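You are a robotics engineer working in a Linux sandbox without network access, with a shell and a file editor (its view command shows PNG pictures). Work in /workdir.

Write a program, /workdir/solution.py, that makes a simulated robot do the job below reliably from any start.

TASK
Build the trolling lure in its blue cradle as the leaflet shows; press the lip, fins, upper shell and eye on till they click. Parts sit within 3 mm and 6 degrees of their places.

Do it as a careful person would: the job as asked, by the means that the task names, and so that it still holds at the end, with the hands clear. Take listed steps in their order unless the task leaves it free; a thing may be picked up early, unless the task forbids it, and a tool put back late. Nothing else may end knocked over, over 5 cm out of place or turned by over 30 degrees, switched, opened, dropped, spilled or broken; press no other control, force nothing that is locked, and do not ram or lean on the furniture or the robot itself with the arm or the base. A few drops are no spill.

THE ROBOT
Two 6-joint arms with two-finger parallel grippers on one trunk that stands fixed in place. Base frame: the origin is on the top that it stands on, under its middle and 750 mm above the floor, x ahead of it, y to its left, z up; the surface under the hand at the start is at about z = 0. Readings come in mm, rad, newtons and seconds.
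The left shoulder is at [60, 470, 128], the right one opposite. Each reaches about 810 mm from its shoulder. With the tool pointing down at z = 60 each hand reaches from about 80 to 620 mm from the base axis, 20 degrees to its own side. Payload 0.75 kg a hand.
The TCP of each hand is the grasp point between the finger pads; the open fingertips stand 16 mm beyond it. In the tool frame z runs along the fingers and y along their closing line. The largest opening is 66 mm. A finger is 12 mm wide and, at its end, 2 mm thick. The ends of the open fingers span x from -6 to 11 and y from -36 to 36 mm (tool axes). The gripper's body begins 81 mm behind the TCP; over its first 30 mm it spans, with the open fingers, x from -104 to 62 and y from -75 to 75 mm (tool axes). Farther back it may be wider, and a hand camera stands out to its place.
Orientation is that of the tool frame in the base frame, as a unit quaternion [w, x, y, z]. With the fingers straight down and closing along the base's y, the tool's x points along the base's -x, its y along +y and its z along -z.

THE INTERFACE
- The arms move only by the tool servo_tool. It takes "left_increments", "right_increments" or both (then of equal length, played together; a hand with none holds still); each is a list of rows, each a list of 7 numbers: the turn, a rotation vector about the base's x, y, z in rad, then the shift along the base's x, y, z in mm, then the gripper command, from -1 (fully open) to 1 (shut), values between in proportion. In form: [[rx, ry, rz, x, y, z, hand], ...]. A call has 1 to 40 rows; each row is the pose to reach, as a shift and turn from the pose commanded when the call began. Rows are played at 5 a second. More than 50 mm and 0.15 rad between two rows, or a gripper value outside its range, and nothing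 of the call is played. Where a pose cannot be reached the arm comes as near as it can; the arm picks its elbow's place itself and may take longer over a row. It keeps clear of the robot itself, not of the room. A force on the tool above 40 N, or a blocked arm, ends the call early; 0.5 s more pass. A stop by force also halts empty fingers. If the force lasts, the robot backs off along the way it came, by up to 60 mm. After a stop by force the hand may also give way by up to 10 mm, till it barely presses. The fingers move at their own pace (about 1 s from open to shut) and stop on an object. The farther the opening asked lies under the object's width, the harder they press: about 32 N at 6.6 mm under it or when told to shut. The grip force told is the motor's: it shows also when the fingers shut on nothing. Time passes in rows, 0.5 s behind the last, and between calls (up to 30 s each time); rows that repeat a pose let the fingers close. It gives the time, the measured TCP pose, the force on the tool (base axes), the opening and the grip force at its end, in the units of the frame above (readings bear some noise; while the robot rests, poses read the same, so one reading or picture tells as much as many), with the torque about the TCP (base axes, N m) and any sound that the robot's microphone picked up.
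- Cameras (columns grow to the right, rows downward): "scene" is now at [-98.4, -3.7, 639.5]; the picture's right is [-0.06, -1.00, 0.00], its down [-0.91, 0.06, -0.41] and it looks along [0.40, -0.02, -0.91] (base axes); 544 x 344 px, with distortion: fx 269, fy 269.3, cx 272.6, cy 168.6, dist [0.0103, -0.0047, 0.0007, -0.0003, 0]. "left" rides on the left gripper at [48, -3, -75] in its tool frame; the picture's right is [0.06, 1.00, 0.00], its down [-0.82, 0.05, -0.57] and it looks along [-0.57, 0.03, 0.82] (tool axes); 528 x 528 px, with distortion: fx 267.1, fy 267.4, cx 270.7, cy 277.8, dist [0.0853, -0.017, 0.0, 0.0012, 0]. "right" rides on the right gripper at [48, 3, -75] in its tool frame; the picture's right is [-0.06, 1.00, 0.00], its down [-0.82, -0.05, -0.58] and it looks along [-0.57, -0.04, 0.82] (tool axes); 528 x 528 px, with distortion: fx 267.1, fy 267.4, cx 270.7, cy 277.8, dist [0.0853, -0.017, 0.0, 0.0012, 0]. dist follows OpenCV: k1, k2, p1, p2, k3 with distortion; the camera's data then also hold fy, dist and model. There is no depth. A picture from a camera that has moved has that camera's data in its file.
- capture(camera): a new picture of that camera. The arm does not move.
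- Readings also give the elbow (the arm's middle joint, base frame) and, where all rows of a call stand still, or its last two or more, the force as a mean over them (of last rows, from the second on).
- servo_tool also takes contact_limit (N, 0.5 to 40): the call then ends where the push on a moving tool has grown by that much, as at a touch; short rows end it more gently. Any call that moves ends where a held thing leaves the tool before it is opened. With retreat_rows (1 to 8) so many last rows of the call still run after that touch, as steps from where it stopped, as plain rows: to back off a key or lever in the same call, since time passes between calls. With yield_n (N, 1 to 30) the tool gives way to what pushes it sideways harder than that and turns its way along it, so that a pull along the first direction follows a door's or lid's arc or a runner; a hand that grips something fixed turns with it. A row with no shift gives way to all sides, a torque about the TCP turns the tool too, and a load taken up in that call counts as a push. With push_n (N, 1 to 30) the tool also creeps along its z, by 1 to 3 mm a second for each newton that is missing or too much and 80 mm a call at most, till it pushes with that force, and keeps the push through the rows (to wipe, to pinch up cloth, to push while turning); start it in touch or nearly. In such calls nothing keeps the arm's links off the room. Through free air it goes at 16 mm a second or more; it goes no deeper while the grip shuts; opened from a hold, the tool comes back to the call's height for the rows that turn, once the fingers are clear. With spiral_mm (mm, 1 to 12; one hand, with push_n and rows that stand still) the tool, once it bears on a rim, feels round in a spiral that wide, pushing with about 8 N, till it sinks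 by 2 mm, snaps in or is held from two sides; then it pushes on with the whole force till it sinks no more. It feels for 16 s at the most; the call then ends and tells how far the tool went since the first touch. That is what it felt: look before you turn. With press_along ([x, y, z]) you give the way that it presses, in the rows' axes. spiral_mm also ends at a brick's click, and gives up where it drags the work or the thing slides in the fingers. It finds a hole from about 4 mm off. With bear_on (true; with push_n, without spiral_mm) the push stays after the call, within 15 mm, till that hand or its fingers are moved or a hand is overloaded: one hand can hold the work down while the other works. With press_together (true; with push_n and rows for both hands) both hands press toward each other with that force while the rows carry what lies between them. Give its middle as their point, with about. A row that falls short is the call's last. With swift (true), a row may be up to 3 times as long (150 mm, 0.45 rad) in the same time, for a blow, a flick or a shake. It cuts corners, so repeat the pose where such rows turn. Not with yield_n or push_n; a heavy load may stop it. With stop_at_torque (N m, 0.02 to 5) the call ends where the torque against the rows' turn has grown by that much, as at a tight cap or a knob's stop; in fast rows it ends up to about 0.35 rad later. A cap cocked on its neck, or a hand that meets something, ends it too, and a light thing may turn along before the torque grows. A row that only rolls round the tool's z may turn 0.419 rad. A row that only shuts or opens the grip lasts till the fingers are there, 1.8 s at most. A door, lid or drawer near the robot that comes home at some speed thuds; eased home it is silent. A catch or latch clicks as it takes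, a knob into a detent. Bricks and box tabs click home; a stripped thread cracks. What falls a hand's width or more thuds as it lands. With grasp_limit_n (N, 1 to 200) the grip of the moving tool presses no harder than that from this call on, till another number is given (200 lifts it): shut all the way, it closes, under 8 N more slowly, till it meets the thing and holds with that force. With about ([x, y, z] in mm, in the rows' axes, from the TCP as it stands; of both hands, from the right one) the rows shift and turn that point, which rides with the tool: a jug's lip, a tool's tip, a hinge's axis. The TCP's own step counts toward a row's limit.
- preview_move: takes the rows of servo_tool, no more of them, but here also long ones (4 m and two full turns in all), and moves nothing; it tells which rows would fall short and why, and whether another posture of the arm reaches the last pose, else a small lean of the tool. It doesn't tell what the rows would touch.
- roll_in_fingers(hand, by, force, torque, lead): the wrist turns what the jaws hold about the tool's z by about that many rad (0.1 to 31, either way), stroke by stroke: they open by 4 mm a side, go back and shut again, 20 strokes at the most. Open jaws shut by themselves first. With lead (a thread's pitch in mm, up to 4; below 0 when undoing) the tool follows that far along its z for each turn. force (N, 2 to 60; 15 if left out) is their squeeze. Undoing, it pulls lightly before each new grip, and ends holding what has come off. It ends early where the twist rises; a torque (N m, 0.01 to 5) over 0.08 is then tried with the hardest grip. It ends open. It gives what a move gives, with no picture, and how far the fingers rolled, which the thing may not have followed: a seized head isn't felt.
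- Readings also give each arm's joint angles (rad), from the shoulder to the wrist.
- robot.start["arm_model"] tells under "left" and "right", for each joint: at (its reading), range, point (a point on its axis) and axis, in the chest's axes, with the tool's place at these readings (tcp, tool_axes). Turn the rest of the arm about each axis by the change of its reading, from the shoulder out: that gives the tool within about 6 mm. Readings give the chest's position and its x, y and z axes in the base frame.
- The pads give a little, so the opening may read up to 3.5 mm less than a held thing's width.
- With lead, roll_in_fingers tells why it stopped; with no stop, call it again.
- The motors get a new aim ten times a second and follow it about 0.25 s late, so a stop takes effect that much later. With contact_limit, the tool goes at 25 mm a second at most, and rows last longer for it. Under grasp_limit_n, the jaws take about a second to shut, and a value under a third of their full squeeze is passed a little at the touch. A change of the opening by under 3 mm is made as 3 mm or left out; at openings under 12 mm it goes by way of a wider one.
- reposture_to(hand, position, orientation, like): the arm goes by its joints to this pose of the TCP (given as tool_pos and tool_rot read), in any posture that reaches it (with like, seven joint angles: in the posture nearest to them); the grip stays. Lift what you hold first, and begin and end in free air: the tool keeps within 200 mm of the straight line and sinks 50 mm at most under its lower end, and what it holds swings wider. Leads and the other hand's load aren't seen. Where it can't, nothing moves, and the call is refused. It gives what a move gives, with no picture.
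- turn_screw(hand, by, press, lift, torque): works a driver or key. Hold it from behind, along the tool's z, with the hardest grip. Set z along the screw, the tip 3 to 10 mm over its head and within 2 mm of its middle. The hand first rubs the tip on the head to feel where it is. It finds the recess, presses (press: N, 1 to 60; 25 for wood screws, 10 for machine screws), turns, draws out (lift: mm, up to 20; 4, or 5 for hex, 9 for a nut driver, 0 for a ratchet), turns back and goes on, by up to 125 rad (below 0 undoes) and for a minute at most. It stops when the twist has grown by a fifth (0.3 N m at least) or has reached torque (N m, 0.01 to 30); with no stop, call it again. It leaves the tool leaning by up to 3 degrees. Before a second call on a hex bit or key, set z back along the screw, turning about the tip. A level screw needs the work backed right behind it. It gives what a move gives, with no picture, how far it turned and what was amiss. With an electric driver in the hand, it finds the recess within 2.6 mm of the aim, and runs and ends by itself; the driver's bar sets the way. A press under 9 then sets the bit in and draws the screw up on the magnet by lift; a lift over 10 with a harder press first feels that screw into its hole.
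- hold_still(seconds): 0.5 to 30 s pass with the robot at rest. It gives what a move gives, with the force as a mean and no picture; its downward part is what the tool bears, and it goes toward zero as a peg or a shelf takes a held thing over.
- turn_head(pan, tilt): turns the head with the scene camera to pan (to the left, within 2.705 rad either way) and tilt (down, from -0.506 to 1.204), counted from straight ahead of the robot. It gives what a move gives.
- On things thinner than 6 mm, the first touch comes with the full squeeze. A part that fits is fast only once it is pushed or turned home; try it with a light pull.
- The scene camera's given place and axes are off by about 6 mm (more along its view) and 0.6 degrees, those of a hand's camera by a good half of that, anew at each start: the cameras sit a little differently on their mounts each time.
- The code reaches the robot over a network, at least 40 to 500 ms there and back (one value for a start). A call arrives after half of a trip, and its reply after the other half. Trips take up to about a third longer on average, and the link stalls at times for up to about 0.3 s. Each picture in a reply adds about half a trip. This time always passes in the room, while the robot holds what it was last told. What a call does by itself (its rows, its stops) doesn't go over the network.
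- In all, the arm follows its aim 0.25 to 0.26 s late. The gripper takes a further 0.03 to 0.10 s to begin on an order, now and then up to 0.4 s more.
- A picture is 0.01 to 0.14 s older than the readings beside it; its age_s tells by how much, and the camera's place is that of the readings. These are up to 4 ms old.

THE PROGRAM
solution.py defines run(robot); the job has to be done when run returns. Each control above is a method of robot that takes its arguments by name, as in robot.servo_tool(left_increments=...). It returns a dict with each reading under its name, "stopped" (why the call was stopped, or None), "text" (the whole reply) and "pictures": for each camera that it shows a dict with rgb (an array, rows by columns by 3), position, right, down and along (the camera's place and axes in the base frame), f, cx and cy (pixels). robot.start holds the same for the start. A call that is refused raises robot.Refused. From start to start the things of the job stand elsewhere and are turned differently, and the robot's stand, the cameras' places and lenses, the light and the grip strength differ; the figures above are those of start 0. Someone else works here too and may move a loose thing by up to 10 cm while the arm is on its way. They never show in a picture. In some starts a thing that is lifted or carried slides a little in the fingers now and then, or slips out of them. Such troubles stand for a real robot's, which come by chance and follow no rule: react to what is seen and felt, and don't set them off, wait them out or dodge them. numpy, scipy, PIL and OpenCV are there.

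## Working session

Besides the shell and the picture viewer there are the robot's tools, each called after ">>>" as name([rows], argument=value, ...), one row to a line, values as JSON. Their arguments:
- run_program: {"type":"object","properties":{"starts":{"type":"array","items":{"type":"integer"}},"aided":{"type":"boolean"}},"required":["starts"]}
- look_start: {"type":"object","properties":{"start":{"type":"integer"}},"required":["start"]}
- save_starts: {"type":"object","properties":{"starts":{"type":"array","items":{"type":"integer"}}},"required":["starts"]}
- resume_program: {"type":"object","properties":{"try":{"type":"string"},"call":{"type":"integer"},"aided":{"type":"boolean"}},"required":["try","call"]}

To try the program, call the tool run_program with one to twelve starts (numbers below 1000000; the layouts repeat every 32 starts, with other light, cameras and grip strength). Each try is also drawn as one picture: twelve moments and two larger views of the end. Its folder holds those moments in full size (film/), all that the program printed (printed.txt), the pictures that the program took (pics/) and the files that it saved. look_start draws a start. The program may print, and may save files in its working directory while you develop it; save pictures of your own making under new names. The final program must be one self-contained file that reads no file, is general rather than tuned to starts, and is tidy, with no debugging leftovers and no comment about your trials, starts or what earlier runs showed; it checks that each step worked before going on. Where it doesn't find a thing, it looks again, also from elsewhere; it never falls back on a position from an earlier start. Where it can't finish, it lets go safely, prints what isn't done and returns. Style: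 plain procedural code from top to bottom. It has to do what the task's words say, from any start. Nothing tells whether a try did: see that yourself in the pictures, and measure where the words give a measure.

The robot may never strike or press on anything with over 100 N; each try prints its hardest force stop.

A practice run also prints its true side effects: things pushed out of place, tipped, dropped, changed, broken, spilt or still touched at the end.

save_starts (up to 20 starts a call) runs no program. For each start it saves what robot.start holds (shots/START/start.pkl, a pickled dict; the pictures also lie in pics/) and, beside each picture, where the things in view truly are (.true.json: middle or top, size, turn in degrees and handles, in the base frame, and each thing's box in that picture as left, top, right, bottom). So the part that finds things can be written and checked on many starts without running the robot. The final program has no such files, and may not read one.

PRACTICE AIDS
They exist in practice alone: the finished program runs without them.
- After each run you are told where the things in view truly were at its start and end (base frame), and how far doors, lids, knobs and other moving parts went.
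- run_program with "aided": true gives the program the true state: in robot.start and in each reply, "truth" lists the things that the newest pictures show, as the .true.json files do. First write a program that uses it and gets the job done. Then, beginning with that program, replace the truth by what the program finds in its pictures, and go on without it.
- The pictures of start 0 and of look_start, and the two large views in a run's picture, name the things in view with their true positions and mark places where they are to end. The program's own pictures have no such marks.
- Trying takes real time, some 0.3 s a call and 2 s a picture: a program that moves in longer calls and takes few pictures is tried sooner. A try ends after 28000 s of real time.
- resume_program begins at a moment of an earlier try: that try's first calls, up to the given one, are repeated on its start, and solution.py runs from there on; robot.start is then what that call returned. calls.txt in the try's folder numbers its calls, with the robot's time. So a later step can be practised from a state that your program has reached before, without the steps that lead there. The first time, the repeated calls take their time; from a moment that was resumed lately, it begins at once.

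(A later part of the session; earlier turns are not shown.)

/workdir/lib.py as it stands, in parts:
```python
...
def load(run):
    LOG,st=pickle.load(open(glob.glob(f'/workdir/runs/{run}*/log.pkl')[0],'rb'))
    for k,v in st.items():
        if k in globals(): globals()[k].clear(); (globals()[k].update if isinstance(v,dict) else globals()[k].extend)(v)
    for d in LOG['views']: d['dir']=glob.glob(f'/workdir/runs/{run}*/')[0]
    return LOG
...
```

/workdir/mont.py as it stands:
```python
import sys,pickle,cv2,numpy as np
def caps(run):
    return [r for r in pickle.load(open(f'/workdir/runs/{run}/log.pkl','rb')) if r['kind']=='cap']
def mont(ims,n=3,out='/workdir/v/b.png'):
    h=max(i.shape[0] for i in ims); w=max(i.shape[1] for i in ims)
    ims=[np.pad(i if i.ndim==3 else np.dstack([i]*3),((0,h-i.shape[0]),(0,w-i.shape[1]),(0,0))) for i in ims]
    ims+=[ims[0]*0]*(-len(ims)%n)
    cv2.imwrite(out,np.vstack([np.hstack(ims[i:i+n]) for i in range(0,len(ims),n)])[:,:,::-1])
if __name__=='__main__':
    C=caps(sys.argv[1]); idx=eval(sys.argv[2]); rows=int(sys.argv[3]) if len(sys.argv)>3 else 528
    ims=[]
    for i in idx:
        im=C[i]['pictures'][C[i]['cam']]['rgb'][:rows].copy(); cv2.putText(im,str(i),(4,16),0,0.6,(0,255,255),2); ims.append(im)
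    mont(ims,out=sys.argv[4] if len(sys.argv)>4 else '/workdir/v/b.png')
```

```bash
cd /workdir; cat src/g_grasps.py src/h_handling.py
```

```text
# ---------------------------------------------------------------- choosing a grasp

def grasps(width, contact, yaws, depths, leans=np.arange(-50, 51, 10), price=0.0):
    """Rows of a tool pose in a part's frame, the part's width there and a price. The fingers close level
    through a point, lean about their closing line and end so far past the point."""
    return [(pose(contact, spin(2, np.radians(yaw)) @ spin(1, np.radians(lean)) @ DOWN) @ pose((0, 0, depth)),
             width, price + 1.2 * rank) for rank, depth in enumerate(depths) for yaw in yaws for lean in leans]


def from_below(rows):
    return [(pose(R=spin(1, np.pi)) @ T, width, price) for T, width, price in rows]


ALL_ROUND, ALONG_X, ALONG_Y, UPRIGHT = np.arange(0, 360, 30), (90, 270), (0, 180), (-10, 0, 10)
GRASPS = {
    'lower shell': grasps(54, (0, 8, 0), ALONG_X, (6,), UPRIGHT) + grasps(54, (0, 37, 0), ALONG_X, (6,), UPRIGHT, 1),
    'upper shell': grasps(54, (0, 30, 5), ALONG_X, (3, 1.5), (-20, *UPRIGHT, 20)),
    'lead': grasps(13, (0, 0, 6.5), ALL_ROUND, (3.5, 1.5)), 'brass': grasps(11, (0, 0, 6), ALL_ROUND, (3.5, 1.5)),
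    'ball': grasps(12, (0, 0, 0), ALL_ROUND, (2.5, 1)), 'swivel': grasps(10, (0, 0, 0), ALONG_X, (2, 0.8)),
    'lip': grasps(3, (0, 6, 4.5), ALONG_X, (2, 0.5)), 'eye': grasps(14, (0, 0, 3), ALL_ROUND, (1.8, 0.5)),
    'belly fin': grasps(9, (0, 0, 3.5), ALONG_Y, (1.8, 0.5)), 'back fin': grasps(9, (0, 0, 3.5), ALONG_Y, (1.8, 0.5)),
    'tail fin': grasps(9, (0, 0, 3.5), ALONG_X, (1.8, 0.5))}
# Grasps that only serve to turn a part over or to stand it up.
TURNING = {'belly fin': from_below(GRASPS['belly fin']), 'back fin': from_below(GRASPS['back fin']),
           'eye': grasps(14, (0, 0, 3), ALL_ROUND, (2.5, 1), np.arange(60, 301, 10)),
           'lip': [(pose((0, 24.75, 0), spin(2, yaw) @ spin(1, lean) @ DOWN) @ pose((5.3 * np.sign(lean), 0, 1.4)), 49.5, 0)
                   for yaw in (0, np.pi) for lean in np.radians((-50, -40, 40, 50))]}
# The turns that leave a part looking the same.
OVER = np.array([np.eye(3), spin(1, np.pi)])
SAME = {kind: pose(R=turns) for kinds, turns in (
    (SHAPES, OVER[:1]), (('swivel', 'lip', 'tail fin'), OVER), (('lead', 'brass'), np.vstack([YAWS, YAWS @ FLIP])),
    (('eye',), YAWS), (('ball',), tool_turns((0, 30))[::2] @ DOWN)) for kind in kinds}
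# How high over its seat a part meets the lure, and how high it may be when the fingers let go or begin to press.
ENTRY = {'lower shell': 14, 'upper shell': 11, 'lead': 11, 'brass': 10, 'ball': 6, 'swivel': 5, 'lip': 7, 'eye': 5.5,
         'belly fin': 6, 'back fin': 6, 'tail fin': 6}
RELEASE = {'lower shell': 1, 'upper shell': 1.8, 'lead': 2, 'brass': 2, 'ball': 3.5, 'swivel': 2.6, 'lip': 1.8,
           'eye': 1.8, 'belly fin': 1.8, 'back fin': 1.8, 'tail fin': 1.8}
# How much wider than a part the fingers stand when they go round it, and when they leave it.
PLAY, LEAVE = 9, 5


def strain(hand, T, width, play, heights):
    """How unwelcome poses are to the arm, and for what stands near the fingers."""
    cost = np.maximum(effort(hand, T), effort(hand, shifted(T, 25 * UP)))
    usable = np.isfinite(cost) & (T[..., 2, 2] < -0.55)
    fingers = np.vstack([finger_points(width - 2), finger_points(width + play)])
    prices = np.where(clearance(widened(heights, 10), T[usable], BODY) > 6, 0, np.inf)
    for by, price in ((0, np.inf), (1, 4), (3, 2), (6, 0.7)):
        prices += np.where(clearance(widened(heights, by), T[usable], fingers) > 0.3, 0, price)
    cost[usable] += prices
    return np.where(usable, cost, np.inf)


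def picks(hand, part, poses, width, heights):
    """The lowest prices of taking the part with each of these grasps, and the tool's poses for it."""
    T = part['pose'] @ SAME[part['kind']][:, None] @ poses
    prices = strain(hand, T, width, PLAY, heights) + 0.1 * way_to(hand, T)
    return prices.min(0), T[prices.argmin(0), np.arange(len(poses))]


def direct_plan(hand, part, goal):
    """The best way for a hand to take the part straight to its goal."""
    kind, heights = part['kind'], height_map([part])
    poses, widths, prices = (np.array(column) for column in zip(*GRASPS[kind]))
    ends = shifted(goal, RELEASE[kind] * UP) @ poses
    prices = prices + strain(hand, ends, widths[0], LEAVE, heights) + 0.6 * np.abs(ends[:, 1, 1])
    more, T = picks(hand, part, poses, widths[0], heights)
    best = (prices + more).argmin()
    return {'price': (prices + more)[best], 'hand': hand, 'tool': T[best], 'width': widths[best], 'rest': None}


def free_spots(part, hands, heights):
    """A few places on the mat with room for the part, which these hands reach with ease."""
    spots = box(np.arange(-130, 131, 8), np.arange(-290, 291, 8), MAT_TOP)
    level = cv2.distanceTransform((heights == MAT_TOP).astype(np.uint8), cv2.DIST_L2, 5)[cells(spots)]
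    cost = (np.maximum(min(RADII[part['kind']], 30) + 22 - level, 0) * 12
            + np.linalg.norm(spots - part['pose'][:3, 3], axis=1) / 5
            + sum(np.maximum(np.abs(np.linalg.norm(spots - shoulder(hand), axis=1) - 410) - 70, 0) for hand in hands))
    best = []
    for _ in range(3):
        best.append(spots[cost.argmin()])
        cost[np.linalg.norm(spots - best[-1], axis=1) < 45] = np.inf
    return best


def set_on(kind, spot, R):
    """The poses of a part, turned like this, with its middle over a spot and its lowest point just above it."""
    T = pose(spot - R @ MIDDLES[kind], R)
    T[..., 2, 3] = spot[2] + 0.5 - (R[..., 2, :] @ np.vstack(SHAPES[kind][0]).T).min(-1)
    return T


def tilt_of(kind, R):
    """How far a part that is turned like this is from lying as it does in the lure."""
    upright = (R[..., 2, :] @ SAME[kind][:, :3, 2].T).max(-1)
    return np.arccos(np.clip(upright, -1, 1)) * (kind != 'ball')


LEVEL_TURNS = (YAWS[:, None] @ spin(1, np.radians(np.arange(-50, 51, 10))) @ DOWN).reshape(-1, 3, 3)


def best_rest(hand, part, in_hand, width, spots, heights):
    """The price of the best way to set down a part that is held like this, and the part's pose there."""
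    kind = part['kind']
    R = LEVEL_TURNS @ in_hand[:3, :3]
    tilt = tilt_of(kind, R)
    R, tilt = R[tilt < tilt.min() + 0.4], tilt[tilt < tilt.min() + 0.4]
    rests = np.array([set_on(kind, spot, R) for spot in spots])
    prices = strain(hand, rests @ inverse(in_hand), width, LEAVE, heights) + 14 * tilt + 0.3 * np.arange(len(spots))[:, None]
    return prices.min(), rests.reshape(-1, 4, 4)[prices.argmin()]


def relay_plan(hand, part, placer):
    """The best way for a hand to set the part down again, better placed and turned for the hand that fits it."""
    kind, heights = part['kind'], height_map([part])
    spots, plans = free_spots(part, (hand, placer), heights), [{'price': np.inf}]
    for rows in filter(None, (GRASPS[kind], TURNING.get(kind))):
        poses, widths, prices = (np.array(column) for column in zip(*rows))
        more, T = picks(hand, part, poses, widths[0], heights)
        prices, leans = prices + more, np.arccos(-poses[:, 2, 2]).round(2)
        for lean in np.unique(leans[np.isfinite(prices)]):
            for best in np.where(leans == lean, prices, np.inf).argsort()[:2]:
                price, rest = best_rest(hand, part, inverse(T[best]) @ part['pose'], widths[0], spots, heights)
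                plans.append({'price': np.where(leans[best] == lean, prices[best] + price, np.inf), 'hand': hand,
                              'tool': T[best], 'width': widths[0], 'rest': rest})
    return min(plans, key=lambda plan: plan['price'])


def plan_for(part, goal, patience):
    """The best direct plan or, if its price is beyond the patience, the best one by way of the mat."""
    plan = min((direct_plan(hand, part, goal) for hand in HANDS), key=lambda plan: plan['price'])
    if plan['price'] > patience:
        placer = min(HANDS, key=lambda hand: np.linalg.norm(goal[:3, 3] - shoulder(hand)))
        relay = min((relay_plan(hand, part, placer) for hand in HANDS), key=lambda plan: plan['price'])
        if relay['price'] < plan['price']:
            return dict(relay, price=relay['price'] + patience)
    return plan


# ---------------------------------------------------------------- taking a part

def lure():
    return next(part for part in PARTS if part['kind'] == 'lower shell')


def views_on(part, views):
    """The views, less what the other parts hide of this one."""
    shell, centre = lure(), middle(part['kind'], part['pose'])
    others = [other for other in PARTS if other is not part and not ('shell' in other['kind'] and other['seat'] == 0)]
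    if part is shell:
        return [without(view, [other for other in PARTS if other is not shell], 5) for view in views]
    return [dict(without(view, [other for other in others if (middle(other['kind'], other['pose']) - centre)
                                @ unit(view['pose'][:3, 3] - centre) > 2]), face=shell['pose']) for view in views]


def backed(T, by):
    return T @ pose((0, 0, -by))


def approach(robot, hand, T):
    """Brings the open fingers round a part, along their own direction."""
    settle(robot, hand, backed(T, 16), within=1.0)
    for back in (9, 4, 0):
        step_to(robot, hand, backed(T, back)[:3, 3])
    return settle(robot, hand, T, within=0.5, angle=0.1)


def shut(robot, hand, force=200):
    ARMS[hand]['grip'] = 1.0
    return slide(robot, hand, (0, 0, 0), hold=3, grasp_limit_n=force)


def holds(hand, kind):
    return WIDTHS[kind] - 3.6 < ARMS[hand]['width'] < WIDTHS[kind] + 1.5 and ARMS[hand]['width'] > 0.6


def rested(kind, views, T):
    """A fitted pose, bettered by the knowledge that the part lies on something."""
    points = carry(T, CLOUDS[kind])
    drop = next((home[2, 3] - T[2, 3] for home in HOMES.get(kind, []) if np.linalg.norm(home[:3, 3] - T[:3, 3]) < 4),
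                (WORLD['ground'][cells(points)] - points[:, 2]).max())
    if abs(drop) > 3.5 or RADII[kind] > 15:
        return T
    return fit_part(kind, views, shifted(T, drop * UP), [.03, .03, .1, 3, 3, .25], (3, 2, 2))[0]


def confirm(part, views):
    """Fits a lying part anew; tells whether it is still there."""
    kind, views = part['kind'], views_on(part, views)
    found = settled(kind, views, part['pose'])
    trace('confirm', part, found, rested(kind, views, found['pose']))
    if found['score'] > 0.7 * SURE[kind]:
        part['pose'] = rested(kind, views, found['pose'])
    return found['score'] > 0.7 * SURE[kind]


def take(robot, hand, part, goal):
    """Looks at a part from near and picks it up; tells whether the hand has it."""
    kind = part['kind']
    T = part['pose'] @ best_grasp(hand, part, goal)[1]
    ARMS[hand]['grip'] = float(max(1 - (WIDTHS[kind] + PLAY + 3 * ('shell' in kind)) / 33, -1))
    sides = backed(T, 28) @ pose([(-45, 0, 0), (0, 45, 0), (0, -45, 0), (-25, 0, -30), (25, 0, -30), (0, 0, -40)])
    usable = (joint_room(hand, sides) > 0) & (clearance(widened(height_map(), 10), sides, hand_points(hand)) > 8)
    views = []
    for place in (sides[usable.argmax()], backed(T, 28)):
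        travel(robot, hand, place)
        views.append(look(robot, hand))
    if not confirm(part, views):
        return False
    price, grasp = best_grasp(hand, part, goal)
    if not np.isfinite(price):
        return False
    T = part['pose'] @ grasp
    if np.linalg.norm(gap(tool(hand), T)[:3]) > 0.2:
        travel(robot, hand, backed(T, 25))
    approach(robot, hand, T)
    trace('at', hand, T, price)
    in_hand = inverse(tool(hand)) @ part['pose']
    shut(robot, hand)
    in_hand[1, 3] = inverse(grasp)[1, 3]
    part.update({'hand': hand, 'in hand': in_hand, 'seat': None})
    move(robot, hand, shifted(tool(hand), 22 * UP), 6.0)
    trace('lifted', hand)
    if not holds(hand, kind):
        part['hand'] = None
    return holds(hand, kind)


# ---------------------------------------------------------------- putting a part in its place

CRADLE = pose((-72, 1.9, 44.2))


def seat_pose(kind, seat):
    return CRADLE if kind == 'lower shell' else lure()['pose'] @ SEATS[kind][seat]


def nearest_same(kind, T, goal):
    """The goal, turned as near to T as the part's symmetry allows."""
    if kind == 'ball':
        return pose(goal[:3, 3], T[:3, :3])
    goals = goal @ SAME[kind]
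    goal = goals[np.linalg.norm(gap(goals, T)[:, :3], axis=1).argmin()]
    return nudged(goal, gap(goal, T) * [0, 0, len(goals) > 2, 0, 0, 0])


def see_lure(views):
    """Fits the lure anew, and moves the parts that sit in it along."""
    shell = lure()
    top = next((part for part in PARTS if part['kind'] == 'upper shell' and part['seat'] is not None), shell)
    T, share = fit_part(top['kind'], views_on(top, views), top['pose'], [.01, .04, .01, 1.5, 1.5, 1], (5, 3, 2, 2))
    trace('lure', T, share)
    change = T @ inverse(top['pose'])
    for part in PARTS:
        if part['seat'] is not None and share > 0.3:
            part['pose'] = change @ part['pose']
    return share


def see_held(part, views):
    """Fits a held part anew, also where it has slid; tells the share of its edges that was found."""
    kind, T = part['kind'], tool(part['hand'])
    views, axes = views_on(part, views), np.kron(np.eye(2), T[:3, :3])
    spread = axes @ np.diag(np.square([.05, .06, .05, 2, .6, 2])) @ axes.T
    shifts = box(np.arange(-6, 6.1), (0,), np.arange(-6, 6.1)) @ T[:3, :3].T
    slid = [slide_over(kind, views, T @ pose(R=spin(1, lean)) @ part['in hand'], shifts) for lean in np.arange(-.3, .31, .1)]
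    fits = []
    for start in [part['pose']] + [start for _, start in sorted(slid, key=lambda tried: -tried[0])[:2]]:
        fitted, share = fit_part(kind, views, start, spread, (6, 4, 3, 2, 2) if 'shell' in kind else (4, 3, 2, 2))
        change = displacement(part['pose'], fitted)
        fits.append((share - 0.08 * bool(fits) - 0.4 * np.linalg.norm(change[:3]) - 0.01 * np.linalg.norm(change[3:]), share, fitted))
    _, share, fitted = max(fits, key=lambda fit: fit[0])
    trace('held', inverse(T) @ fitted, part['in hand'], share)
    if share > 0.25:
        part['pose'], part['in hand'] = fitted, inverse(T) @ fitted
    return share


def hover_pose(part, seat, height):
    """The tool's pose with the held part this high over its seat."""
    goal = nearest_same(part['kind'], part['pose'], seat_pose(part['kind'], seat))
    return shifted(goal, height * seat_pose(part['kind'], seat)[:3, 2]) @ inverse(part['in hand'])


def bring(robot, part, seat):
    """Carries the held part over its seat and lines it up there; tells whether it is still in the hand."""
    hand, kind = part['hand'], part['kind']
    goal = seat_pose(kind, seat)
    poses = shifted(goal, RELEASE[kind] * UP) @ SAME[kind] @ inverse(part['in hand'])
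    prices = strain(hand, poses, WIDTHS[kind], LEAVE, height_map([part])) + 0.1 * way_to(hand, poses)
    travel(robot, hand, shifted(poses[np.argmin(np.minimum(prices, 50 + effort(hand, poses)))], (ENTRY[kind] + 14) * UP))
    watch(robot, OTHER[hand], middle(kind, goal) + 10 * UP, goal[:3, 0] * (kind == 'lip'))
    angle = 0.008 if 'shell' in kind else 0.03
    for attempt in range(5):
        if not holds(hand, kind):
            return False
        views = [look(robot, side) for side in HANDS]
        if kind != 'lower shell':
            see_lure(views)
        see_held(part, views)
        T, point = hover_pose(part, seat, ENTRY[kind] + 2.5), part['in hand'][:3, 3]
        miss = displacement(part['pose'], T @ part['in hand'])
        trace('miss', miss)
        if np.hypot(*miss[3:5]) < 0.6 and abs(miss[5]) < 1.5 and np.linalg.norm(miss[:3]) < 1.5 * angle:
            break
        if np.linalg.norm(miss[:3]) > angle * (1.5 if attempt else 1):
            settle(robot, hand, shifted(T, 9 * UP), point, 9, angle)
        if tool(hand)[2, 3] > T[2, 3] + 7:
            step_to(robot, hand, (T @ pose(point))[:3, 3] + 3 * UP, point)
        settle(robot, hand, T, point, 0.35, 1)
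    return True


def height_over(part, seat):
    return gap(seat_pose(part['kind'], seat), part['pose'])[5]


def lower(robot, part, seat):
    """Lowers the held part toward its seat, till it bears on something; tells whether it went in."""
    hand, kind = part['hand'], part['kind']
    goal, point = seat_pose(kind, seat), part['in hand'][:3, 3]
    for height in (ENTRY[kind] + 0.3, ENTRY[kind] - 2):
        step_to(robot, hand, goal[:3, 3] + height * goal[:3, 2], point)
        trace('low', gap(goal, part['pose'])[3:], ARMS[hand]['load'])
    for _ in range(6):
        height = height_over(part, seat)
        if height < RELEASE[kind] + 0.7 or touches(hand):
            break
        step = min(height - RELEASE[kind], max(ENTRY[kind] - height, 2.5), 5)
        slide(robot, hand, shift_command(hand, -step * goal[:3, 2]), hold=2)
        trace('low', gap(goal, part['pose'])[3:], ARMS[hand]['load'])
    return height_over(part, seat) < max(ENTRY[kind] - 2.6, RELEASE[kind] + 0.8)


def press(robot, hand, forces):
    """Presses down harder and harder; tells whether something clicked."""
    for force in forces:
        reply = bear(robot, hand, -force * UP)
        trace('press', force, tool(hand)[:3, 3], np.round(reply[hand + '_ft_force']))
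        if 'click' in reply['text'] or reply['stopped']:
            break
    bear(robot, hand, 0 * UP)
    return 'click' in reply['text']


def let_go(robot, hand):
    """Opens the fingers a little and draws them off."""
    width = ARMS[hand]['width'] + 1.5
    for part in PARTS:
        if part['hand'] == hand:
            part['hand'], width = None, WIDTHS[part['kind']]
    if touches(hand):
        bear(robot, hand, 0 * UP)
    open_to(robot, hand, width + LEAVE)
    T = tool(hand)
    step_to(robot, hand, backed(T, 7)[:3, 3])
    move(robot, hand, backed(T, 26), 6.0)


def check_seat(robot, part, seat):
    """How a part that was let go lies against its seat."""
    kind = part['kind']
    views = [look(robot, side) for side in HANDS]
    part['pose'] = nearest_same(kind, part['pose'], seat_pose(kind, seat))
    if kind != 'lower shell':
        see_lure(views)
    goal = nearest_same(kind, part['pose'], seat_pose(kind, seat))
    part['pose'], share = fit_part(kind, views_on(part, views), goal, [.1] * 3 + [2, 2, 4])
    part['seat'] = seat
    trace('seat', displacement(goal, part['pose']), share)
    return share
```

```bash
cd /workdir; cat src/i_job.py harness.py exp.py build.py ed.py lib.py sm.py hv.py t17.py
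```

```text
# ---------------------------------------------------------------- looking round

# Where the left hand takes its first pictures: place, turn about z and lean. The right one mirrors them.
FIRST_LOOKS = [(-10, 200, 135, 0, 0), (-30, 140, 115, -70, 0), (-40, 230, 95, 60, 0), (40, 160, 85, -130, 0),
               (-60, 210, 80, 0, 20)]
SURVEY = [(-100, 30), (70, 30), (70, 130), (-100, 130), (-100, 230), (70, 230), (70, 330), (-100, 330)]


def look_at(robot, hand, place, distance, along=-UP):
    """A list with a view of a place, or an empty one if the hand cannot see it."""
    T = viewpoint(hand, place, distance, along)
    return [look(robot, hand)] if T is not None and travel(robot, hand, T) else []


def survey(robot):
    """Finds the kit, calibrates the arms on it and finds the parts; tells whether there is a kit."""
    meet_arms(robot)
    mat = find_mat(robot.start['pictures']['scene'])
    for pan in (0.0, 0.2, -0.2):
        if mat is None:
            note_reply(robot.turn_head(pan=pan, tilt=1.15))
            mat = find_mat(robot.capture(camera='scene')['pictures']['scene'])
    if mat is None:
        return False
    for hand in HANDS:
        ARMS[hand]['base'] = inverse(mat)
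    map_room(inverse(mat))
    for hand in HANDS:
        park(robot, hand)
    views = []
    for hand, side in zip(HANDS, (1, -1)):
        own = []
        for x, y, z, yaw, lean in FIRST_LOOKS:
            T = pose((x, side * y, z), spin(2, np.radians(side * yaw)) @ spin(1, np.radians(lean)) @ DOWN)
            if joint_room(hand, T) > 0 and travel(robot, hand, T):
                own.append(look(robot, hand))
        for x, y in SURVEY:
            own += look_at(robot, hand, (x, side * y, MAT_TOP), 200)
        park(robot, hand)
        for width in (66, 20):
            open_to(robot, hand, width)
            slide(robot, hand, (0, 0, 0), hold=2)
            measure_fingers(look(robot, hand), hand)
        ARMS[hand]['grip'] = -1.0
        learn_grey(hand, own)
        views += own
    leaflet = find_leaflet(views)
    if leaflet is not None:
        map_room(inverse(mat), leaflet @ pose((-4, 0, 0)), LEAFLET_HALF + 15)
    find_parts(views)
    return True


def search(robot, kind, around):
    """Looks for a missing part: near a place first, then all over the table."""
    rings = [] if around is None else [[around[:2]], around[:2] + box((-60, 60), (-60, 60), 0)[:, :2]]
    rings += [box(np.arange(-150, 130, 90), np.arange(0, 400, 95) * side, 0)[:, :2] for side in (1, -1)]
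    before = missing()[kind]
    for ring in rings:
        views = []
        for x, y in ring:
            hand = min(HANDS, key=lambda hand: np.linalg.norm(shoulder(hand) - (x, y, 0)))
            for dy in (-0.3, 0.3) if len(ring) == 1 else (0,):
                views += look_at(robot, hand, (x, y, MAT_TOP), 160, (0, dy, -1))
        find_parts(views, np.mean(ring, axis=0), np.ptp(ring, axis=0) / 2 + 90)
        trace('search', kind, len(views), missing())
        if missing().get(kind, 0) < before:
            return True
    return False


# ---------------------------------------------------------------- the job

ORDER = ('lower shell', 'lead', 'brass', 'ball', 'swivel', 'lip', 'belly fin', 'back fin', 'tail fin', 'upper shell', 'eye')
CLICKING = ORDER[5:]


def forget(part):
    PARTS[:] = [other for other in PARTS if other is not part]
    return middle(part['kind'], part['pose'])


def put_in(robot, part, seat):
    """Puts the held part into its seat and lets go; tells whether the hand kept it that far."""
    hand, kind = part['hand'], part['kind']
    for attempt in range(4):
        if not bring(robot, part, seat):
            return False
        if lower(robot, part, seat):
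            break
        bear(robot, hand, 0 * UP)
        move(robot, hand, shifted(tool(hand), 10 * UP), 5.0)
    part['clicked'] = kind in CLICKING and press(robot, hand, (8, 14, 19, 24, 29))
    let_go(robot, hand)
    return True


def assemble(robot, kind, seat):
    """One step of the leaflet; tells whether it worked."""
    last = None
    for attempt in range(4):
        loose = [part for part in PARTS if part['kind'] == kind and part['seat'] is None]
        if not loose:
            if not search(robot, kind, last):
                return False
            continue
        goal = seat_pose(kind, seat)
        price, hand, part = min(((best_grasp(hand, part, goal)[0], hand, part) for part in loose for hand in HANDS),
                                key=lambda plan: plan[0])
        trace('plan', hand, part, price)
        if not np.isfinite(price):
            return False
        if take(robot, hand, part, goal) and put_in(robot, part, seat):
            check_seat(robot, part, seat)
            return True
        last = forget(part)
    return False
import pickle, time, glob, os
np.set_printoptions(precision=2, suppress=True, linewidth=190)
LOG = {'calls': [], 'views': [], 'truth': None, 'n': 0, 't': 0, 'marks': []}
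class Rec:
    def __init__(s, r):
        s.r = r; s.start = r.start; s.Refused = r.Refused; LOG['truth'] = r.start.get('truth'); LOG['truth0'] = LOG['truth']
        LOG['all'] = {}
    def __getattr__(s, name):
        f = getattr(s.r, name)
        def call(**k):
            rep = f(**k); LOG['n'] += 1; LOG['t'] = rep.get('t', LOG['t']); LOG['last'] = rep
            extra = {a: b for a, b in rep.items() if not a.startswith(('left', 'right', 'chest', 'head', 'text', 'truth', 'pictures', 'taken', 'stops so far', 'stopped in')) and a != 't' and b is not None}
            if extra: trace('reply', *[str(b)[:75] for b in extra.values()])
            if rep.get('truth'): LOG['truth'] = rep['truth']
            LOG['calls'].append((LOG['n'], name, {a: (b if not a.endswith('increments') else (a[0], len(b), b[-1])) for a, b in k.items()},
                                 {a: b for a, b in rep.items() if a not in ('pictures', 'truth')}))
            return rep
        return call
_look = look
def look(robot, hand, *a, **k):
    v = _look(robot, hand, *a, **k)
    LOG['views'].append(dict({a: b for a, b in v.items() if not (isinstance(b, np.ndarray) and b.size > 1000)}, n=LOG['n'], truth=LOG['truth'], tag=LOG.get('tag'),
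                             tools={h: tool(h) for h in HANDS}, widths={h: ARMS[h]['width'] for h in HANDS}, qs={h: ARMS[h]['q'] for h in HANDS},
                             parts=[dict(p) for p in PARTS]))
    os.makedirs('views', exist_ok=True); cv2.imwrite('views/%d.png' % LOG['n'], v['rgb'][:, :, ::-1], [cv2.IMWRITE_PNG_COMPRESSION, 1])
    return v
STATE = ('ARMS', 'PARTS', 'WORLD')
def save():
    LOG.pop('last', None)
    pickle.dump((LOG, {k: globals()[k] for k in STATE if k in globals()}), open('log.pkl', 'wb'))
def mark(name):
    pickle.dump(({k: globals()[k] for k in STATE if k in globals()}, LOG['n'], LOG.get('offset')), open('mark_%s.pkl' % name, 'wb'))
    trace('MARK', name, round(LOG['t']))
def restore(run, name):
    st, LOG['n'], LOG['offset'] = pickle.load(open('/workdir/runs/%s/mark_%s.pkl' % (run, name), 'rb'))
    for k, v in st.items(): globals()[k].clear(); (globals()[k].update if isinstance(v, dict) else globals()[k].extend)(v)
def truth(name=None):
    if LOG.get('offset') is None:
        LOG['offset'] = np.array([t for t in LOG['truth0'] if t['name'] == 'upper lure shell'][0]['centre']) - [100, -140, 30]
    return [dict(t, centre=np.array(t['centre']) - LOG['offset']) for t in LOG['truth'] if name is None or name in t['name']]
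def down(x, y, z, yaw=0, pitch=0, roll=0):
    return pose((x, y, z), spin(2, np.radians(yaw)) @ spin(1, np.radians(pitch)) @ spin(0, np.radians(roll)) @ DOWN)
def run(robot):
    robot = Rec(robot); t0 = time.time()
    try: experiment(robot)
    finally:
        save(); print('calls', LOG['n'], 'pics', len(LOG['views']), 'sim t', round(LOG['t']), 'real', round(time.time() - t0), 'cpu', round(time.process_time()))
def txt(r,h):
    skip=('left_','right_','left j','right j','chest','head','t:','truth')
    return 'w%.1f g%.0f F%s | '%(r[h+'_gripper_width'],r[h+'_grasp_force'],np.round(r[h+'_ft_force']))+' '.join(l for l in r['text'].split('\n') if not l.startswith(skip))[:420]
def ps(T): return '%s r%s'%(T[:3,3].round(1),np.degrees(turn_vector(T[:3,:3])).round(1))
def tt(name): return ['%s y%d t%d'%(t['centre'].astype(int),t['yaw'],t['tilt']) for t in truth(name)]

def fmt(x):
    if isinstance(x, dict) and 'kind' in x: return '%s@%s s%.2f' % (x['kind'], middle(x['kind'], x['pose']).round(1), x['score'])
    if isinstance(x, np.ndarray) and x.shape == (4, 4): return ps(x)
    if isinstance(x, np.ndarray) and x.shape == (6,): return '%s r%s' % (x[3:].round(1), np.degrees(x[:3]).round(1))
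    if isinstance(x, float): return '%.2f' % x
    return str(x)
def trace(what, *a):
    if what == 'at': a = (a[0], gap(a[1], tool(a[0])), 'lean %d' % np.degrees(np.arccos(-a[1][2, 2])), a[2])
    if what == 'lifted': a = (ARMS[a[0]]['width'],)
    if what == 'held': a = (displacement(a[1], a[0]), a[2])
    line = '%d %s %s' % (LOG['n'], what, ' '.join(fmt(x) for x in a))
    open('trace.txt', 'a').write(' '.join(line.split()) + '\n')
def true_at(kind, c):
    t = [t for t in truth() if KIND.get(t['name']) == kind]
    return min(t, key=lambda t: np.linalg.norm(t['centre'] - c)) if t else None
KIND={'lower lure shell':'lower shell','upper lure shell':'upper shell','lead ballast weight':'lead','brass ballast weight':'brass','rattle ball':'ball','hook swivel':'swivel','diving lip':'lip','tail fin':'tail fin','back fin':'back fin','belly fin':'belly fin','lure eye':'eye'}
def hint(kind):
    """dev: use the truth to start a fit for a missing part"""
def report(kind, seat):
    part = [p for p in PARTS if p['kind'] == kind and p['seat'] == seat]
    if not part: return
    t, s = true_at(kind, middle(kind, part[0]['pose'])), true_at('lower shell', np.zeros(3))
    trace('TRUE', t and (t['centre'].round(1), t['yaw'], t['tilt']), s and (s['centre'].round(1), s['yaw'], s['tilt']))
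def experiment(robot):
    LOG['tag'] = 'survey'
    survey(robot); mark('cal'); print('missing', missing())
    for kind in ('lower shell', 'lip', 'belly fin', 'back fin', 'tail fin', 'upper shell', 'eye'):
        for seat in range(len(SEATS.get(kind, [0]))):
            LOG['tag'] = (kind, seat); trace('=====', kind, seat)
            ok = assemble(robot, kind, seat); report(kind, seat)
            print(kind, ok, [p.get('clicked') for p in PARTS if p['kind'] == kind], end='; ')
            save()
    for h in HANDS: park(robot, h)
import glob,sys
def source(): return ''.join(open(f).read() for f in sorted(glob.glob('/workdir/src/*.py')))
if __name__=='__main__':
    if len(sys.argv)>1:   # dev: python3 build.py exp.py
        open('/workdir/solution.py','w').write(source()+'\n\n'+open('/workdir/harness.py').read()+'\n\n'+open(sys.argv[1]).read())
    else: open('/workdir/solution.py','w').write(source())
    compile(open('/workdir/solution.py').read(),'solution.py','exec')
def sub(f,a,b):
    f='/workdir/'+(f if '.' in f else __import__('glob').glob('/workdir/src/%s_*.py'%f)[0][9:]); s=open(f).read(); assert s.count(a)==1,(f,s.count(a),a); open(f,'w').write(s.replace(a,b))
def fn(f,name,new):
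    """replace top-level function `name` (up to the next top-level statement) by new text ('' deletes)"""
    import re
    f='/workdir/'+(f if '.' in f else __import__('glob').glob('/workdir/src/%s_*.py'%f)[0][9:]); s=open(f).read()
    m=re.search(r'^def %s\(.*?(?=^\S|\Z)'%name,s,re.S|re.M) if False else None
    a=s.index('def %s('%name); assert a==0 or s[a-1]=='\n'; m=re.compile(r'^\S',re.M).search(s,s.index('\n',a)+1); b=m.start() if m else len(s)
    open(f,'w').write(s[:a]+(new.strip('\n')+('\n\n\n' if m else '\n') if new else '')+s[b:])
import glob,pickle,time,sys,os,json
for _f in sorted(glob.glob('/workdir/src/*.py')): exec(compile(open(_f).read(),_f,'exec'))
from mont import mont
np.set_printoptions(precision=2,suppress=True,linewidth=190)
def dots(view,P,s=1,im=None,c=(0,255,255),gamma=1):
    if im is None: im=cv2.resize((255*(view['rgb']/255.)**gamma).astype(np.uint8),None,fx=s,fy=s,interpolation=cv2.INTER_CUBIC)
    for u in project(view,np.asarray(P,float)):
        if (np.abs(u)<900).all(): cv2.circle(im,tuple(((u+.5)*s-.5).round().astype(int)),1 if s>1 else 0,c,-1)
    return im
def load(run):
    LOG,st=pickle.load(open(glob.glob(f'/workdir/runs/{run}*/log.pkl')[0],'rb'))
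    for k,v in st.items():
        if k in globals(): globals()[k].clear(); (globals()[k].update if isinstance(v,dict) else globals()[k].extend)(v)
    for d in LOG['views']: d['dir']=glob.glob(f'/workdir/runs/{run}*/')[0]
    return LOG
def view_of(d):
    rgb=cv2.imdecode(d['jpg'],1) if 'jpg' in d else np.ascontiguousarray(cv2.imread(d['dir']+'views/%d.png'%d['n'])[:,:,::-1]); v=dict(d); v.update(rgb=rgb,free=np.ones(rgb.shape[:2],np.uint8),smooth=cv2.GaussianBlur(rgb.astype(np.uint16)*64,(0,0),0.7))
    mask_fingers(v,d['widths'][d['hand']]); o=OTHER[d['hand']]
    for b in hand_blocks(d['widths'][o]): blot(v['free'],v,carry(d['tools'][o],b),5)
    return v
def label(im,t):
    im=np.ascontiguousarray(im); cv2.putText(im,str(t),(4,16),0,0.55,(0,255,255),2); return im
def down(x, y, z, yaw=0, pitch=0, roll=0):
    return pose((x, y, z), spin(2, np.radians(yaw)) @ spin(1, np.radians(pitch)) @ spin(0, np.radians(roll)) @ DOWN)
def rect(v,T,a0,a1,b0,b1,s,grid=10,gamma=.6):
    """ortho onto plane z=0 of frame T; a=T.x to the right, b=T.y up"""
    a=np.arange(a0,a1,1/s); b=np.arange(b1,b0,-1/s); A,B=np.meshgrid(a,b); P=carry(T,np.stack([A,B,0*A],-1).reshape(-1,3))
    uv=project(v,P).reshape(*A.shape,2).astype(np.float32); im=cv2.remap((255*(v['rgb']/255.)**gamma).astype(np.uint8),uv,None,cv2.INTER_CUBIC)
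    if grid: gridon(im,a0,a1,b0,b1,s,grid)
    return im
def gridon(im,a0,a1,b0,b1,s,grid):
    for x in np.arange(np.ceil(a0/grid)*grid,a1,grid):
        cv2.putText(im,str(int(x)),(int((x-a0)*s)-8,10),0,.38,(0,255,255),1)
        for y in np.arange(np.ceil(b0/grid)*grid,b1,grid): cv2.circle(im,(int(round((x-a0)*s)),int(round((b1-y)*s))),1,(0,255,255),-1)
    for y in np.arange(np.ceil(b0/grid)*grid,b1,grid): cv2.putText(im,str(int(y)),(0,int((b1-y)*s)+4),0,.38,(0,255,255),1)
def crop(v,kind,T,r=None,size=300,gamma=.7,also=()):
    P=np.vstack(SHAPES[kind][0]); uv=project(v,carry(T,P)); c=(uv.max(0)+uv.min(0))/2; r=r or max((uv.max(0)-uv.min(0)).max()*.62,22); s=size/2/r
    im=cv2.warpAffine((255*(v['rgb']/255.)**gamma).astype(np.uint8),np.array([[s,0,size/2-s*c[0]],[0,s,size/2-s*c[1]]]),(size,size),flags=cv2.INTER_CUBIC)
    for k,TT,col in [(kind,T,(0,255,255))]+[(a,b,(255,0,255)) for a,b in also]:
        for u in silhouette(k,v,TT)[1]: cv2.circle(im,tuple(((u-c)*s+size/2).round().astype(int).clip(-999,999)),1,col,-1)
    return im
def ps(T): return '%s r%s'%(T[:3,3].round(1),np.degrees(turn_vector(T[:3,:3])).round(1))
KIND={'lower lure shell':'lower shell','upper lure shell':'upper shell','lead ballast weight':'lead','brass ballast weight':'brass','rattle ball':'ball','hook swivel':'swivel','diving lip':'lip','tail fin':'tail fin','back fin':'back fin','belly fin':'belly fin','lure eye':'eye'}
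def survey(s):
    L=load('01[67]_start%d'%s); off=np.array([t for t in L['truth0'] if t['name']=='upper lure shell'][0]['centre'])-[100,-140,30]
    th=[]
    for d in L['views'][::-1]:
        for t in d['truth']:
            c=np.array(t['centre'])-off
            if t['name'] in KIND and not any(k==KIND[t['name']] and (np.linalg.norm(c-p)<4 or k not in('lead','brass','ball','swivel')) for k,p,_ in th): th.append((KIND[t['name']],c,t))
    return [view_of(d) for d in L['views'] if d['tag']!='fingers'],th

def trace(*a): pass
import sys,glob,re
# sm.py run [kinds regex]: one line per step
pat=sys.argv[2] if len(sys.argv)>2 else '.'
for f in sorted(glob.glob('/workdir/runs/%s*/trace.txt'%sys.argv[1])):
    s=open(f).read(); name=f.split('/')[-2].split('start')[1]
    for blk in re.split(r'(?m)^(?=\d+ =====)',s)[1:]:
        L=[l.split(' ',2) for l in blk.strip().split('\n')]
        if not re.search(pat,L[0][2]): continue
        o=[name,L[0][0],L[0][2]+':']
        for i,l in enumerate(L[1:],1):
            w=l[1]; a=l[2] if len(l)>2 else ''; nx=L[i+1][1] if i+1<len(L) else ''
            num=re.findall(r'-?\d+\.?\d*(?:e-?\d+)?|inf',a)
            if w=='plan': o.append(a[0].upper()+num[-1][:3])
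            elif w=='lifted': o.append('w'+num[0][:-1])
            elif w=='miss': o.append('m') if o[-1][0]!='m' else o.append(o.pop()+'m')
            elif w=='low' and nx!='low': o.append('h%.1f'%float(num[2]))
            elif w=='reply': o.append('<'+a.replace('the force on the tool passed i','F').replace(' ','')[:22]+'>')
            elif w=='press': o.append('p'+num[0]+'/'+num[-1].rstrip('.'))
            elif w=='seat': o.append('seat'+a.replace(' r[','[').replace('[ ','['))
            elif w=='search': o.append('S')
            elif w=='TRUE': o.append('T'+re.sub(r'array|[()\[\] ]|\.0|\.(?=[,\]])','',a.replace(') (',' | ')))
            elif w not in('low','held','lure','watch','confirm','at','MARK'): o.append('{'+w+' '+a[:40]+'}')
        print(' '.join(o))
# hv.py size kind run:call ... crops of both cameras round the held part (or the part of the tag) at the last look pair before call
exec(open('lib.py').read())
size=int(sys.argv[1]); R=float(sys.argv[2]); ims=[]
for a in sys.argv[3:]:
    run,n=a.split(':'); L=load(run.replace('.','_start')); V=[d for d in L['views'] if d['n']<=int(n)][-2:]
    for d in V:
        v=view_of(d); after=[e for e in L['views'] if e['n']>V[-1]['n']]; PARTS[:]=d['parts']
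        held=[p for p in PARTS if p['hand']]
        p=(held or [min([p for p in PARTS if p['kind']==d['tag'][0]],key=lambda p:np.linalg.norm(p['pose'][:3,3]-d['tools'][d['hand']][:3,3]))])[0]
        top=([q for q in PARTS if q['kind']=='upper shell' and q['seat']==0] or [lure()])[0]
        r=R*267/np.linalg.norm(v['pose'][:3,3]-p['pose'][:3,3])
        ims.append(label(crop(views_on(p,[v])[0],p['kind'],p['pose'],r=r,size=size,also=[(top['kind'],top['pose'])]*(top is not p)),'%s:%d %s'%(run[-2:],d['n'],d['hand'][0])))
mont(ims,1560//size)
exec(open('lib.py').read())
CR=pose((-72,1.9,44.2))
for s in eval(sys.argv[1]):
    L=load('01[67]_start%d'%s); parts,leaf=pickle.load(open('v/parts%d.pkl'%s,'rb')); PARTS[:]=parts
    map_room(ARMS['left']['base'],*([leaf@pose((-4,0,0)),225] if leaf is not None else []))
    o=[]; t0=time.time()
    for kind in ORDER:
        for seat in range(len(SEATS.get(kind,[0]))):
            loose=[p for p in PARTS if p['kind']==kind and p['seat'] is None]
            if not loose: o.append(kind[:3]+'--'); continue
            goal=CR@(SEATS[kind][seat] if kind in SEATS else pose())
            plan,p=min(((plan_for(p,goal,7),p) for p in loose),key=lambda x:x[0]['price']); a=kind[:3]
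            for k in range(2):
                if not np.isfinite(plan['price']): a+='INF'; break
                a+='%s%.0f'%(plan['hand'][0].upper(),plan['price'])
                if plan['rest'] is None: break
                t=np.degrees(tilt_of(kind,plan['rest'][:3,:3])); a+='(%d>%d)'%(np.degrees(tilt_of(kind,p['pose'][:3,:3])),t)
                p['pose']=plan['rest'] if t<20 else set_on(kind,np.r_[plan['rest'][:2,3],10],np.eye(3)); plan=plan_for(p,goal,12)
            o.append(a); p['pose']=goal; p['seat']=seat
    print(s,' '.join(o),'%ds'%(time.time()-t0),flush=True)
```

```bash
cd /workdir; grep -h reply runs/021*/trace.txt | sed 's/^[0-9]* //' | cut -c1-110 | sort | uniq -c | sort -rn | head -20; grep -B7 -A1 'left the tool' runs/0*/trace.txt | cut -c1-170; cat t20.py; cat > t32.py <<'E'
exec(open('lib.py').read())
L=load('021_start33')
for c in L['calls']:
    if c[3].get('heard'): print(c[0],repr(c[3]['heard']),list(c[3].keys())); break
E
python3 t32.py
```

```text
     32 reply STOP the force on the tool passed i
     26 reply snap
      5 reply snap, snap
      4 reply STOP the force on the tool passed i pop
      3 reply STOP the force on the tool passed i snap
      2 reply pop
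      2 reply STOP the held thing left the tool; 
      1 reply snap, snap, snap
runs/021_start40/trace.txt-88 watch right 1534 149 [-0.01 0.77 -0.64] 0.69
runs/021_start40/trace.txt-92 held [-0.8 0.3 2.5] r[ -0.2 -14.3 -0.1] 0.73
runs/021_start40/trace.txt-92 miss [ 0.9 -0.3 -7.4] r[-14.6 -0.2 -0.2]
runs/021_start40/trace.txt-106 held [-1.5 -0.3 1.4] r[ -0.5 -11.7 -0.3] 0.77
runs/021_start40/trace.txt-106 miss [-0.1 -1. 1.1] r[-9.3 0.6 0.3]
runs/021_start40/trace.txt-116 held [-2. 0. 1.9] r[ -0.8 -12. -0.3] 0.76
runs/021_start40/trace.txt-116 miss [-0.3 -0.4 2.4] r[-8.4 1.6 0.5]
runs/021_start40/trace.txt:125 reply STOP the held thing left the tool; 
runs/021_start40/trace.txt-135 search lower shell 2 {'lower shell': 1, 'lip': 1}
--
runs/021_start41/trace.txt-148 search lip 19 {'lip': 1, 'tail fin': 1}
runs/021_start41/trace.txt-193 search lip 20 {'lip': 1}
runs/021_start41/trace.txt-193 ===== belly fin 0
runs/021_start41/trace.txt-193 plan right belly fin@[ -82.1 -175.7 15. ] s0.78 0.25
runs/021_start41/trace.txt-197 confirm belly fin@[ -82.1 -175.7 15. ] s0.78 belly fin@[ -82.1 -175.7 15.1] s0.77 [ -96.4 -173.1 18.2] r[ 16.2 0.4 141.1]
runs/021_start41/trace.txt-204 at right [0.3 0.3 0.6] r[ 0.4 -0. -1.1] lean 4 0.10
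runs/021_start41/trace.txt-206 lifted 7.40
runs/021_start41/trace.txt:208 reply STOP the held thing left the tool; 
runs/021_start41/trace.txt-208 watch left 11376 204 [-0.54 -0.67 -0.51] 0.17
from lib import *
L=load(sys.argv[1]); h=sys.argv[2]; t0=0
for n,name,k,r in L['calls']:
    if 't' in r:
        if n in eval(sys.argv[3]):
            T=true_pose(h,backward(h,read_pose(r,h)),ARMS[h]['calibration']); inc=k.get(h+'_increments')
            print(n,'%.1fs'%(r['t']-t0),T[:3,3].round(1),np.degrees(turn_vector(T[:3,:3]@DOWN)).round(1),'w',r[h+'_gripper_width'],'F',np.round(r[h+'_ft_force']),inc and (inc[1],np.round(inc[2][3:6],1)),{a:b for a,b in k.items() if 'incr' not in a} or '')
        t0=r['t']
276 'snap' ['stopped', 'text', 't', 'left_tool_pos', 'left_tool_rot', 'left_ft_force', 'left_mean force', 'left_wrist_torque', 'left_gripper_width', 'left_grasp_force', 'left_joint angles', 'left_elbow', 'right_tool_pos', 'right_tool_rot', 'right_ft_force', 'right_mean force', 'right_wrist_torque', 'right_gripper_width', 'right_grasp_force', 'right_joint angles', 'right_elbow', "right joints allow a turn about the tool's z of", 'chest position', 'chest axes', 'head pan, tilt', 'heard']
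```

View /workdir/start0/pics/000_scene.png

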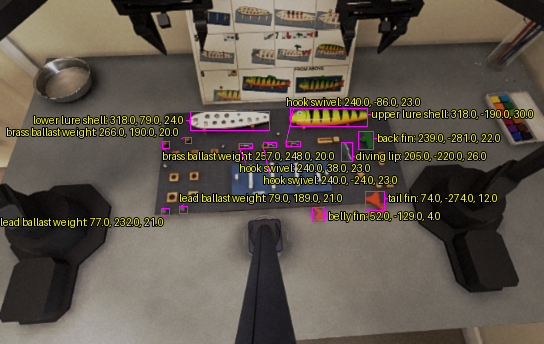

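```bash
cd /workdir; python3 t20.py 021_start41 right "range(203,212)"; python3 - <<'E'
exec(open('lib.py').read())
L=load('021_start41')
for c in L['calls']:
    if c[0]==208: print(c[3]['text'][:300]); print(c[3]['stopped'])
E
python3 sm.py 021 'lip|eye' | cut -c1-260
```

```text
203 1.4s [ -96.  -174.4   16.1] [ -3.8   3.2 -36.6] w 18.2 F [-1.  1.  2.] (4, array([ 2.1, -0.7, -3.8])) 
204 1.7s [ -95.9 -172.9   18.7] [ -4.    3.1 -36.7] w 18.2 F [-1. -4.  0.] (5, array([-0.6,  5.8,  6.1])) 
205 1.7s [ -96.  -172.6   18.8] [ -4.1   3.2 -36.7] w 7.4 F [-1. -3.  1.] (4, array([0., 0., 0.])) {'grasp_limit_n': 200}
206 2.4s [ -96.5 -172.7   38.7] [ -4.4   2.8 -37. ] w 7.4 F [-0.  0. -3.] (9, array([-0.1,  2.3, 31.6])) 
207 1.8s [ -96.6 -171.9   74.5] [ -4.5   3.  -36.7] w 7.4 F [-1.  0. -3.] (5, array([-0.9, -0.1, 36.8])) 
208 5.7s [ -85.3 -110.5   81.1] [  6.6   8.5 101.3] w 0.0 F [-0. -0.  1.] (38, array([ 16.6, 101.9, -11.9])) 
209 4.1s [ -85.3 -110.5   81.3] [  6.6   8.5 101.3] w 0.0 F [ 0. -1. -0.] None 
210 3.8s [ -85.3 -110.5   81.3] [  6.6   8.5 101.3] w 0.0 F [-0. -1. -0.] None 
211 5.5s [-73.6 -96.6  73.6] [-16.7   3.  -29.2] w 0.0 F [-1. -5.  0.] (24, array([ 14.7,  12.7, -11.9])) 
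t: 361.1
left_tool_pos: [271.1, 375.1, 196.8]
left_tool_rot: [-0.003, 0.247, 0.969, 0.026]
left_ft_force: [0.9, -0.1, 0.4]
left_wrist_torque: [0.07, 0.07, -0.02]
left_gripper_width: 58.5
left_grasp_force: 0.1
left_joint angles: [0.464, -0.405, 0.0, 2.079, -0.049, 1.485, -0.03]
left_elbow: [3.0, 498.
stopped in row 23 (right hand): the held thing left the tool; the commanded pose is now the measured one
33 136 lip 0: S S
33 432 eye 0: R3.1 w12.9 mm h3.5 mmmmm h3.4 mm h3.6 mmm h4.8 p8/10 p14/18 p19/23 p24/28 <STOPF> p29/2 seat[0.4 0.2 -2.2][0.2 0. -0. ] 0.04 T-13,93,17,70,180|-72,1,34,-90,0
34 106 lip 0: S S R1.1 w1.8 mm h6.5 mm h7.1 mm h7.2 mm h7.2 p8/11 p14/19 p19/24 p24/29 <STOPF> p29/-1 seat[-0.3 -0.2 -0.6][-0. 0.3 -0.4] 0.05 T-98,92,46,-91,17|-72,-5,37,-90,3
34 591 eye 0: R1.5 w12.4 mmm h0.9 p8/13 p14/15 <snap> p19/24 p24/29 <STOPF> p29/0 seat[-0.7 1.6 0.6][-0.3 -1.9 0. ] 0.35 TNone-72,1,34,-90,0
35 107 lip 0: R1.5 w1.8 mmm h4.0 p8/13 p14/17 p19/22 p24/21 p29/26 seat[0.3 -0.3 1.5][-1.4 -1.7 -0.3] 0.11 T-96,88,42,-91,9|-69,-14,39,-90,12
35 500 eye 0: R2.4 w12.5 mm h5.9 mmm h6.0 mm h6.2 mm h1.7 <snap> p8/13 p14/18 p19/22 p24/26 <STOPF> p29/0 seat[-0.5 0.3 -0.7][-0.1 -0.1 0.1] 0.05 TNone-73,-14,39,-91,7
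36 102 lip 0: R0.9 w1.9 mmm h6.9 mm h0.8 p8/16 p14/23 <snap> p19/28 p24/33 <STOPFpop> p29/6 seat[-0.4 0.1 0.2][-2. -2.8 -1.4] 0.71 T-97,104,43,-91,7|-72,1,37,-90,2
36 392 eye 0: R1.8 w12.2 mm h5.9 mm h5.4 mm h5.9 mm h5.4 p8/8 p14/24 p19/25 p24/36 <STOPF> p29/-1 seat[0.3 -1.8 3.9][1.1 0.7 -0.4] 0.36 T-66,78,68,-136,0|-72,1,34,-90,0
37 127 lip 0: L1.1 w1.8 mm h6.6 mmm h6.7 mmmm h1.1 p8/12 <snap> p14/15 p19/24 p24/35 <STOPF> p29/4 seat[-0.4 0.5 -0.2][0.3 0.1 0.6] 0.77 T-97,104,44,-90,0|-72,2,34,-90,0
37 407 eye 0: L1.2 w12.6 mmmmm h8.8 mm h7.0 mm h8.3 mmmmm h8.2 p8/7 p14/24 p19/28 p24/32 <STOPF> p29/6 <pop> seat[-0. 0.1 -1.6][-0.4 -0.2 -0.1] 0.06 TNone-71,1,34,-90,0
38 116 lip 0: S S
38 466 eye 0: R2.0 w12.5 mm h7.5 mm h2.6 mmmmm h10.0 mmmmm h3.0 p8/1 p14/18 p19/24 p24/34 <STOPF> p29/7 seat[0.1 0.1 -0.5][0.7 0.3 -0.1] 0.04 T11,72,17,-31,180|-72,1,34,-90,0
40 223 lip 0: S S
41 103 lip 0: S S
41 442 eye 0: R3.1 w12.3 mm h6.4 mmmmm h6.6 mmm h6.8 mm h7.0 p8/7 p14/18 p19/23 p24/28 <STOPF> p29/4 seat[0.1 -0.1 0.5][-0.7 -0.6 -0.1] 0.05 T13,78,17,-7,90|-72,1,34,-90,0
43 160 lip 0: S Linf
43 440 eye 0: R1.2 w12.5 mmmmm h9.0 mmmmm h8.4 mm h8.7 mmmm h8.5 p8/6 <snap> p14/22 p19/28 p24/31 <STOPF> p29/3 seat[-0.7 -1. 0.7][0.1 -0.3 0.1] 0.09 T-66,82,62,91,0|-72,2,34,-90,0
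46 128 lip 0: R1.2 w1.7 mmm h3.6 p8/16 p14/21 p19/25 p24/29 <STOPF> p29/5 seat[-0.1 -0.2 1.2][-3.1 -1.1 0.9] 0.14 T-97,94,42,-90,7|-70,-8,38,-90,10
46 576 eye 0: R2.0 w12.3 mm h5.4 mm h5.4 mmm h5.5 mmm h5.8 p8/1 <snap> p14/19 p19/26 p24/35 <STOPF> p29/2 seat[-1.4 -0. 2.1][4.9 0.9 0.1] 0.30 T-66,75,61,150,3|-71,-6,37,-90,3
```

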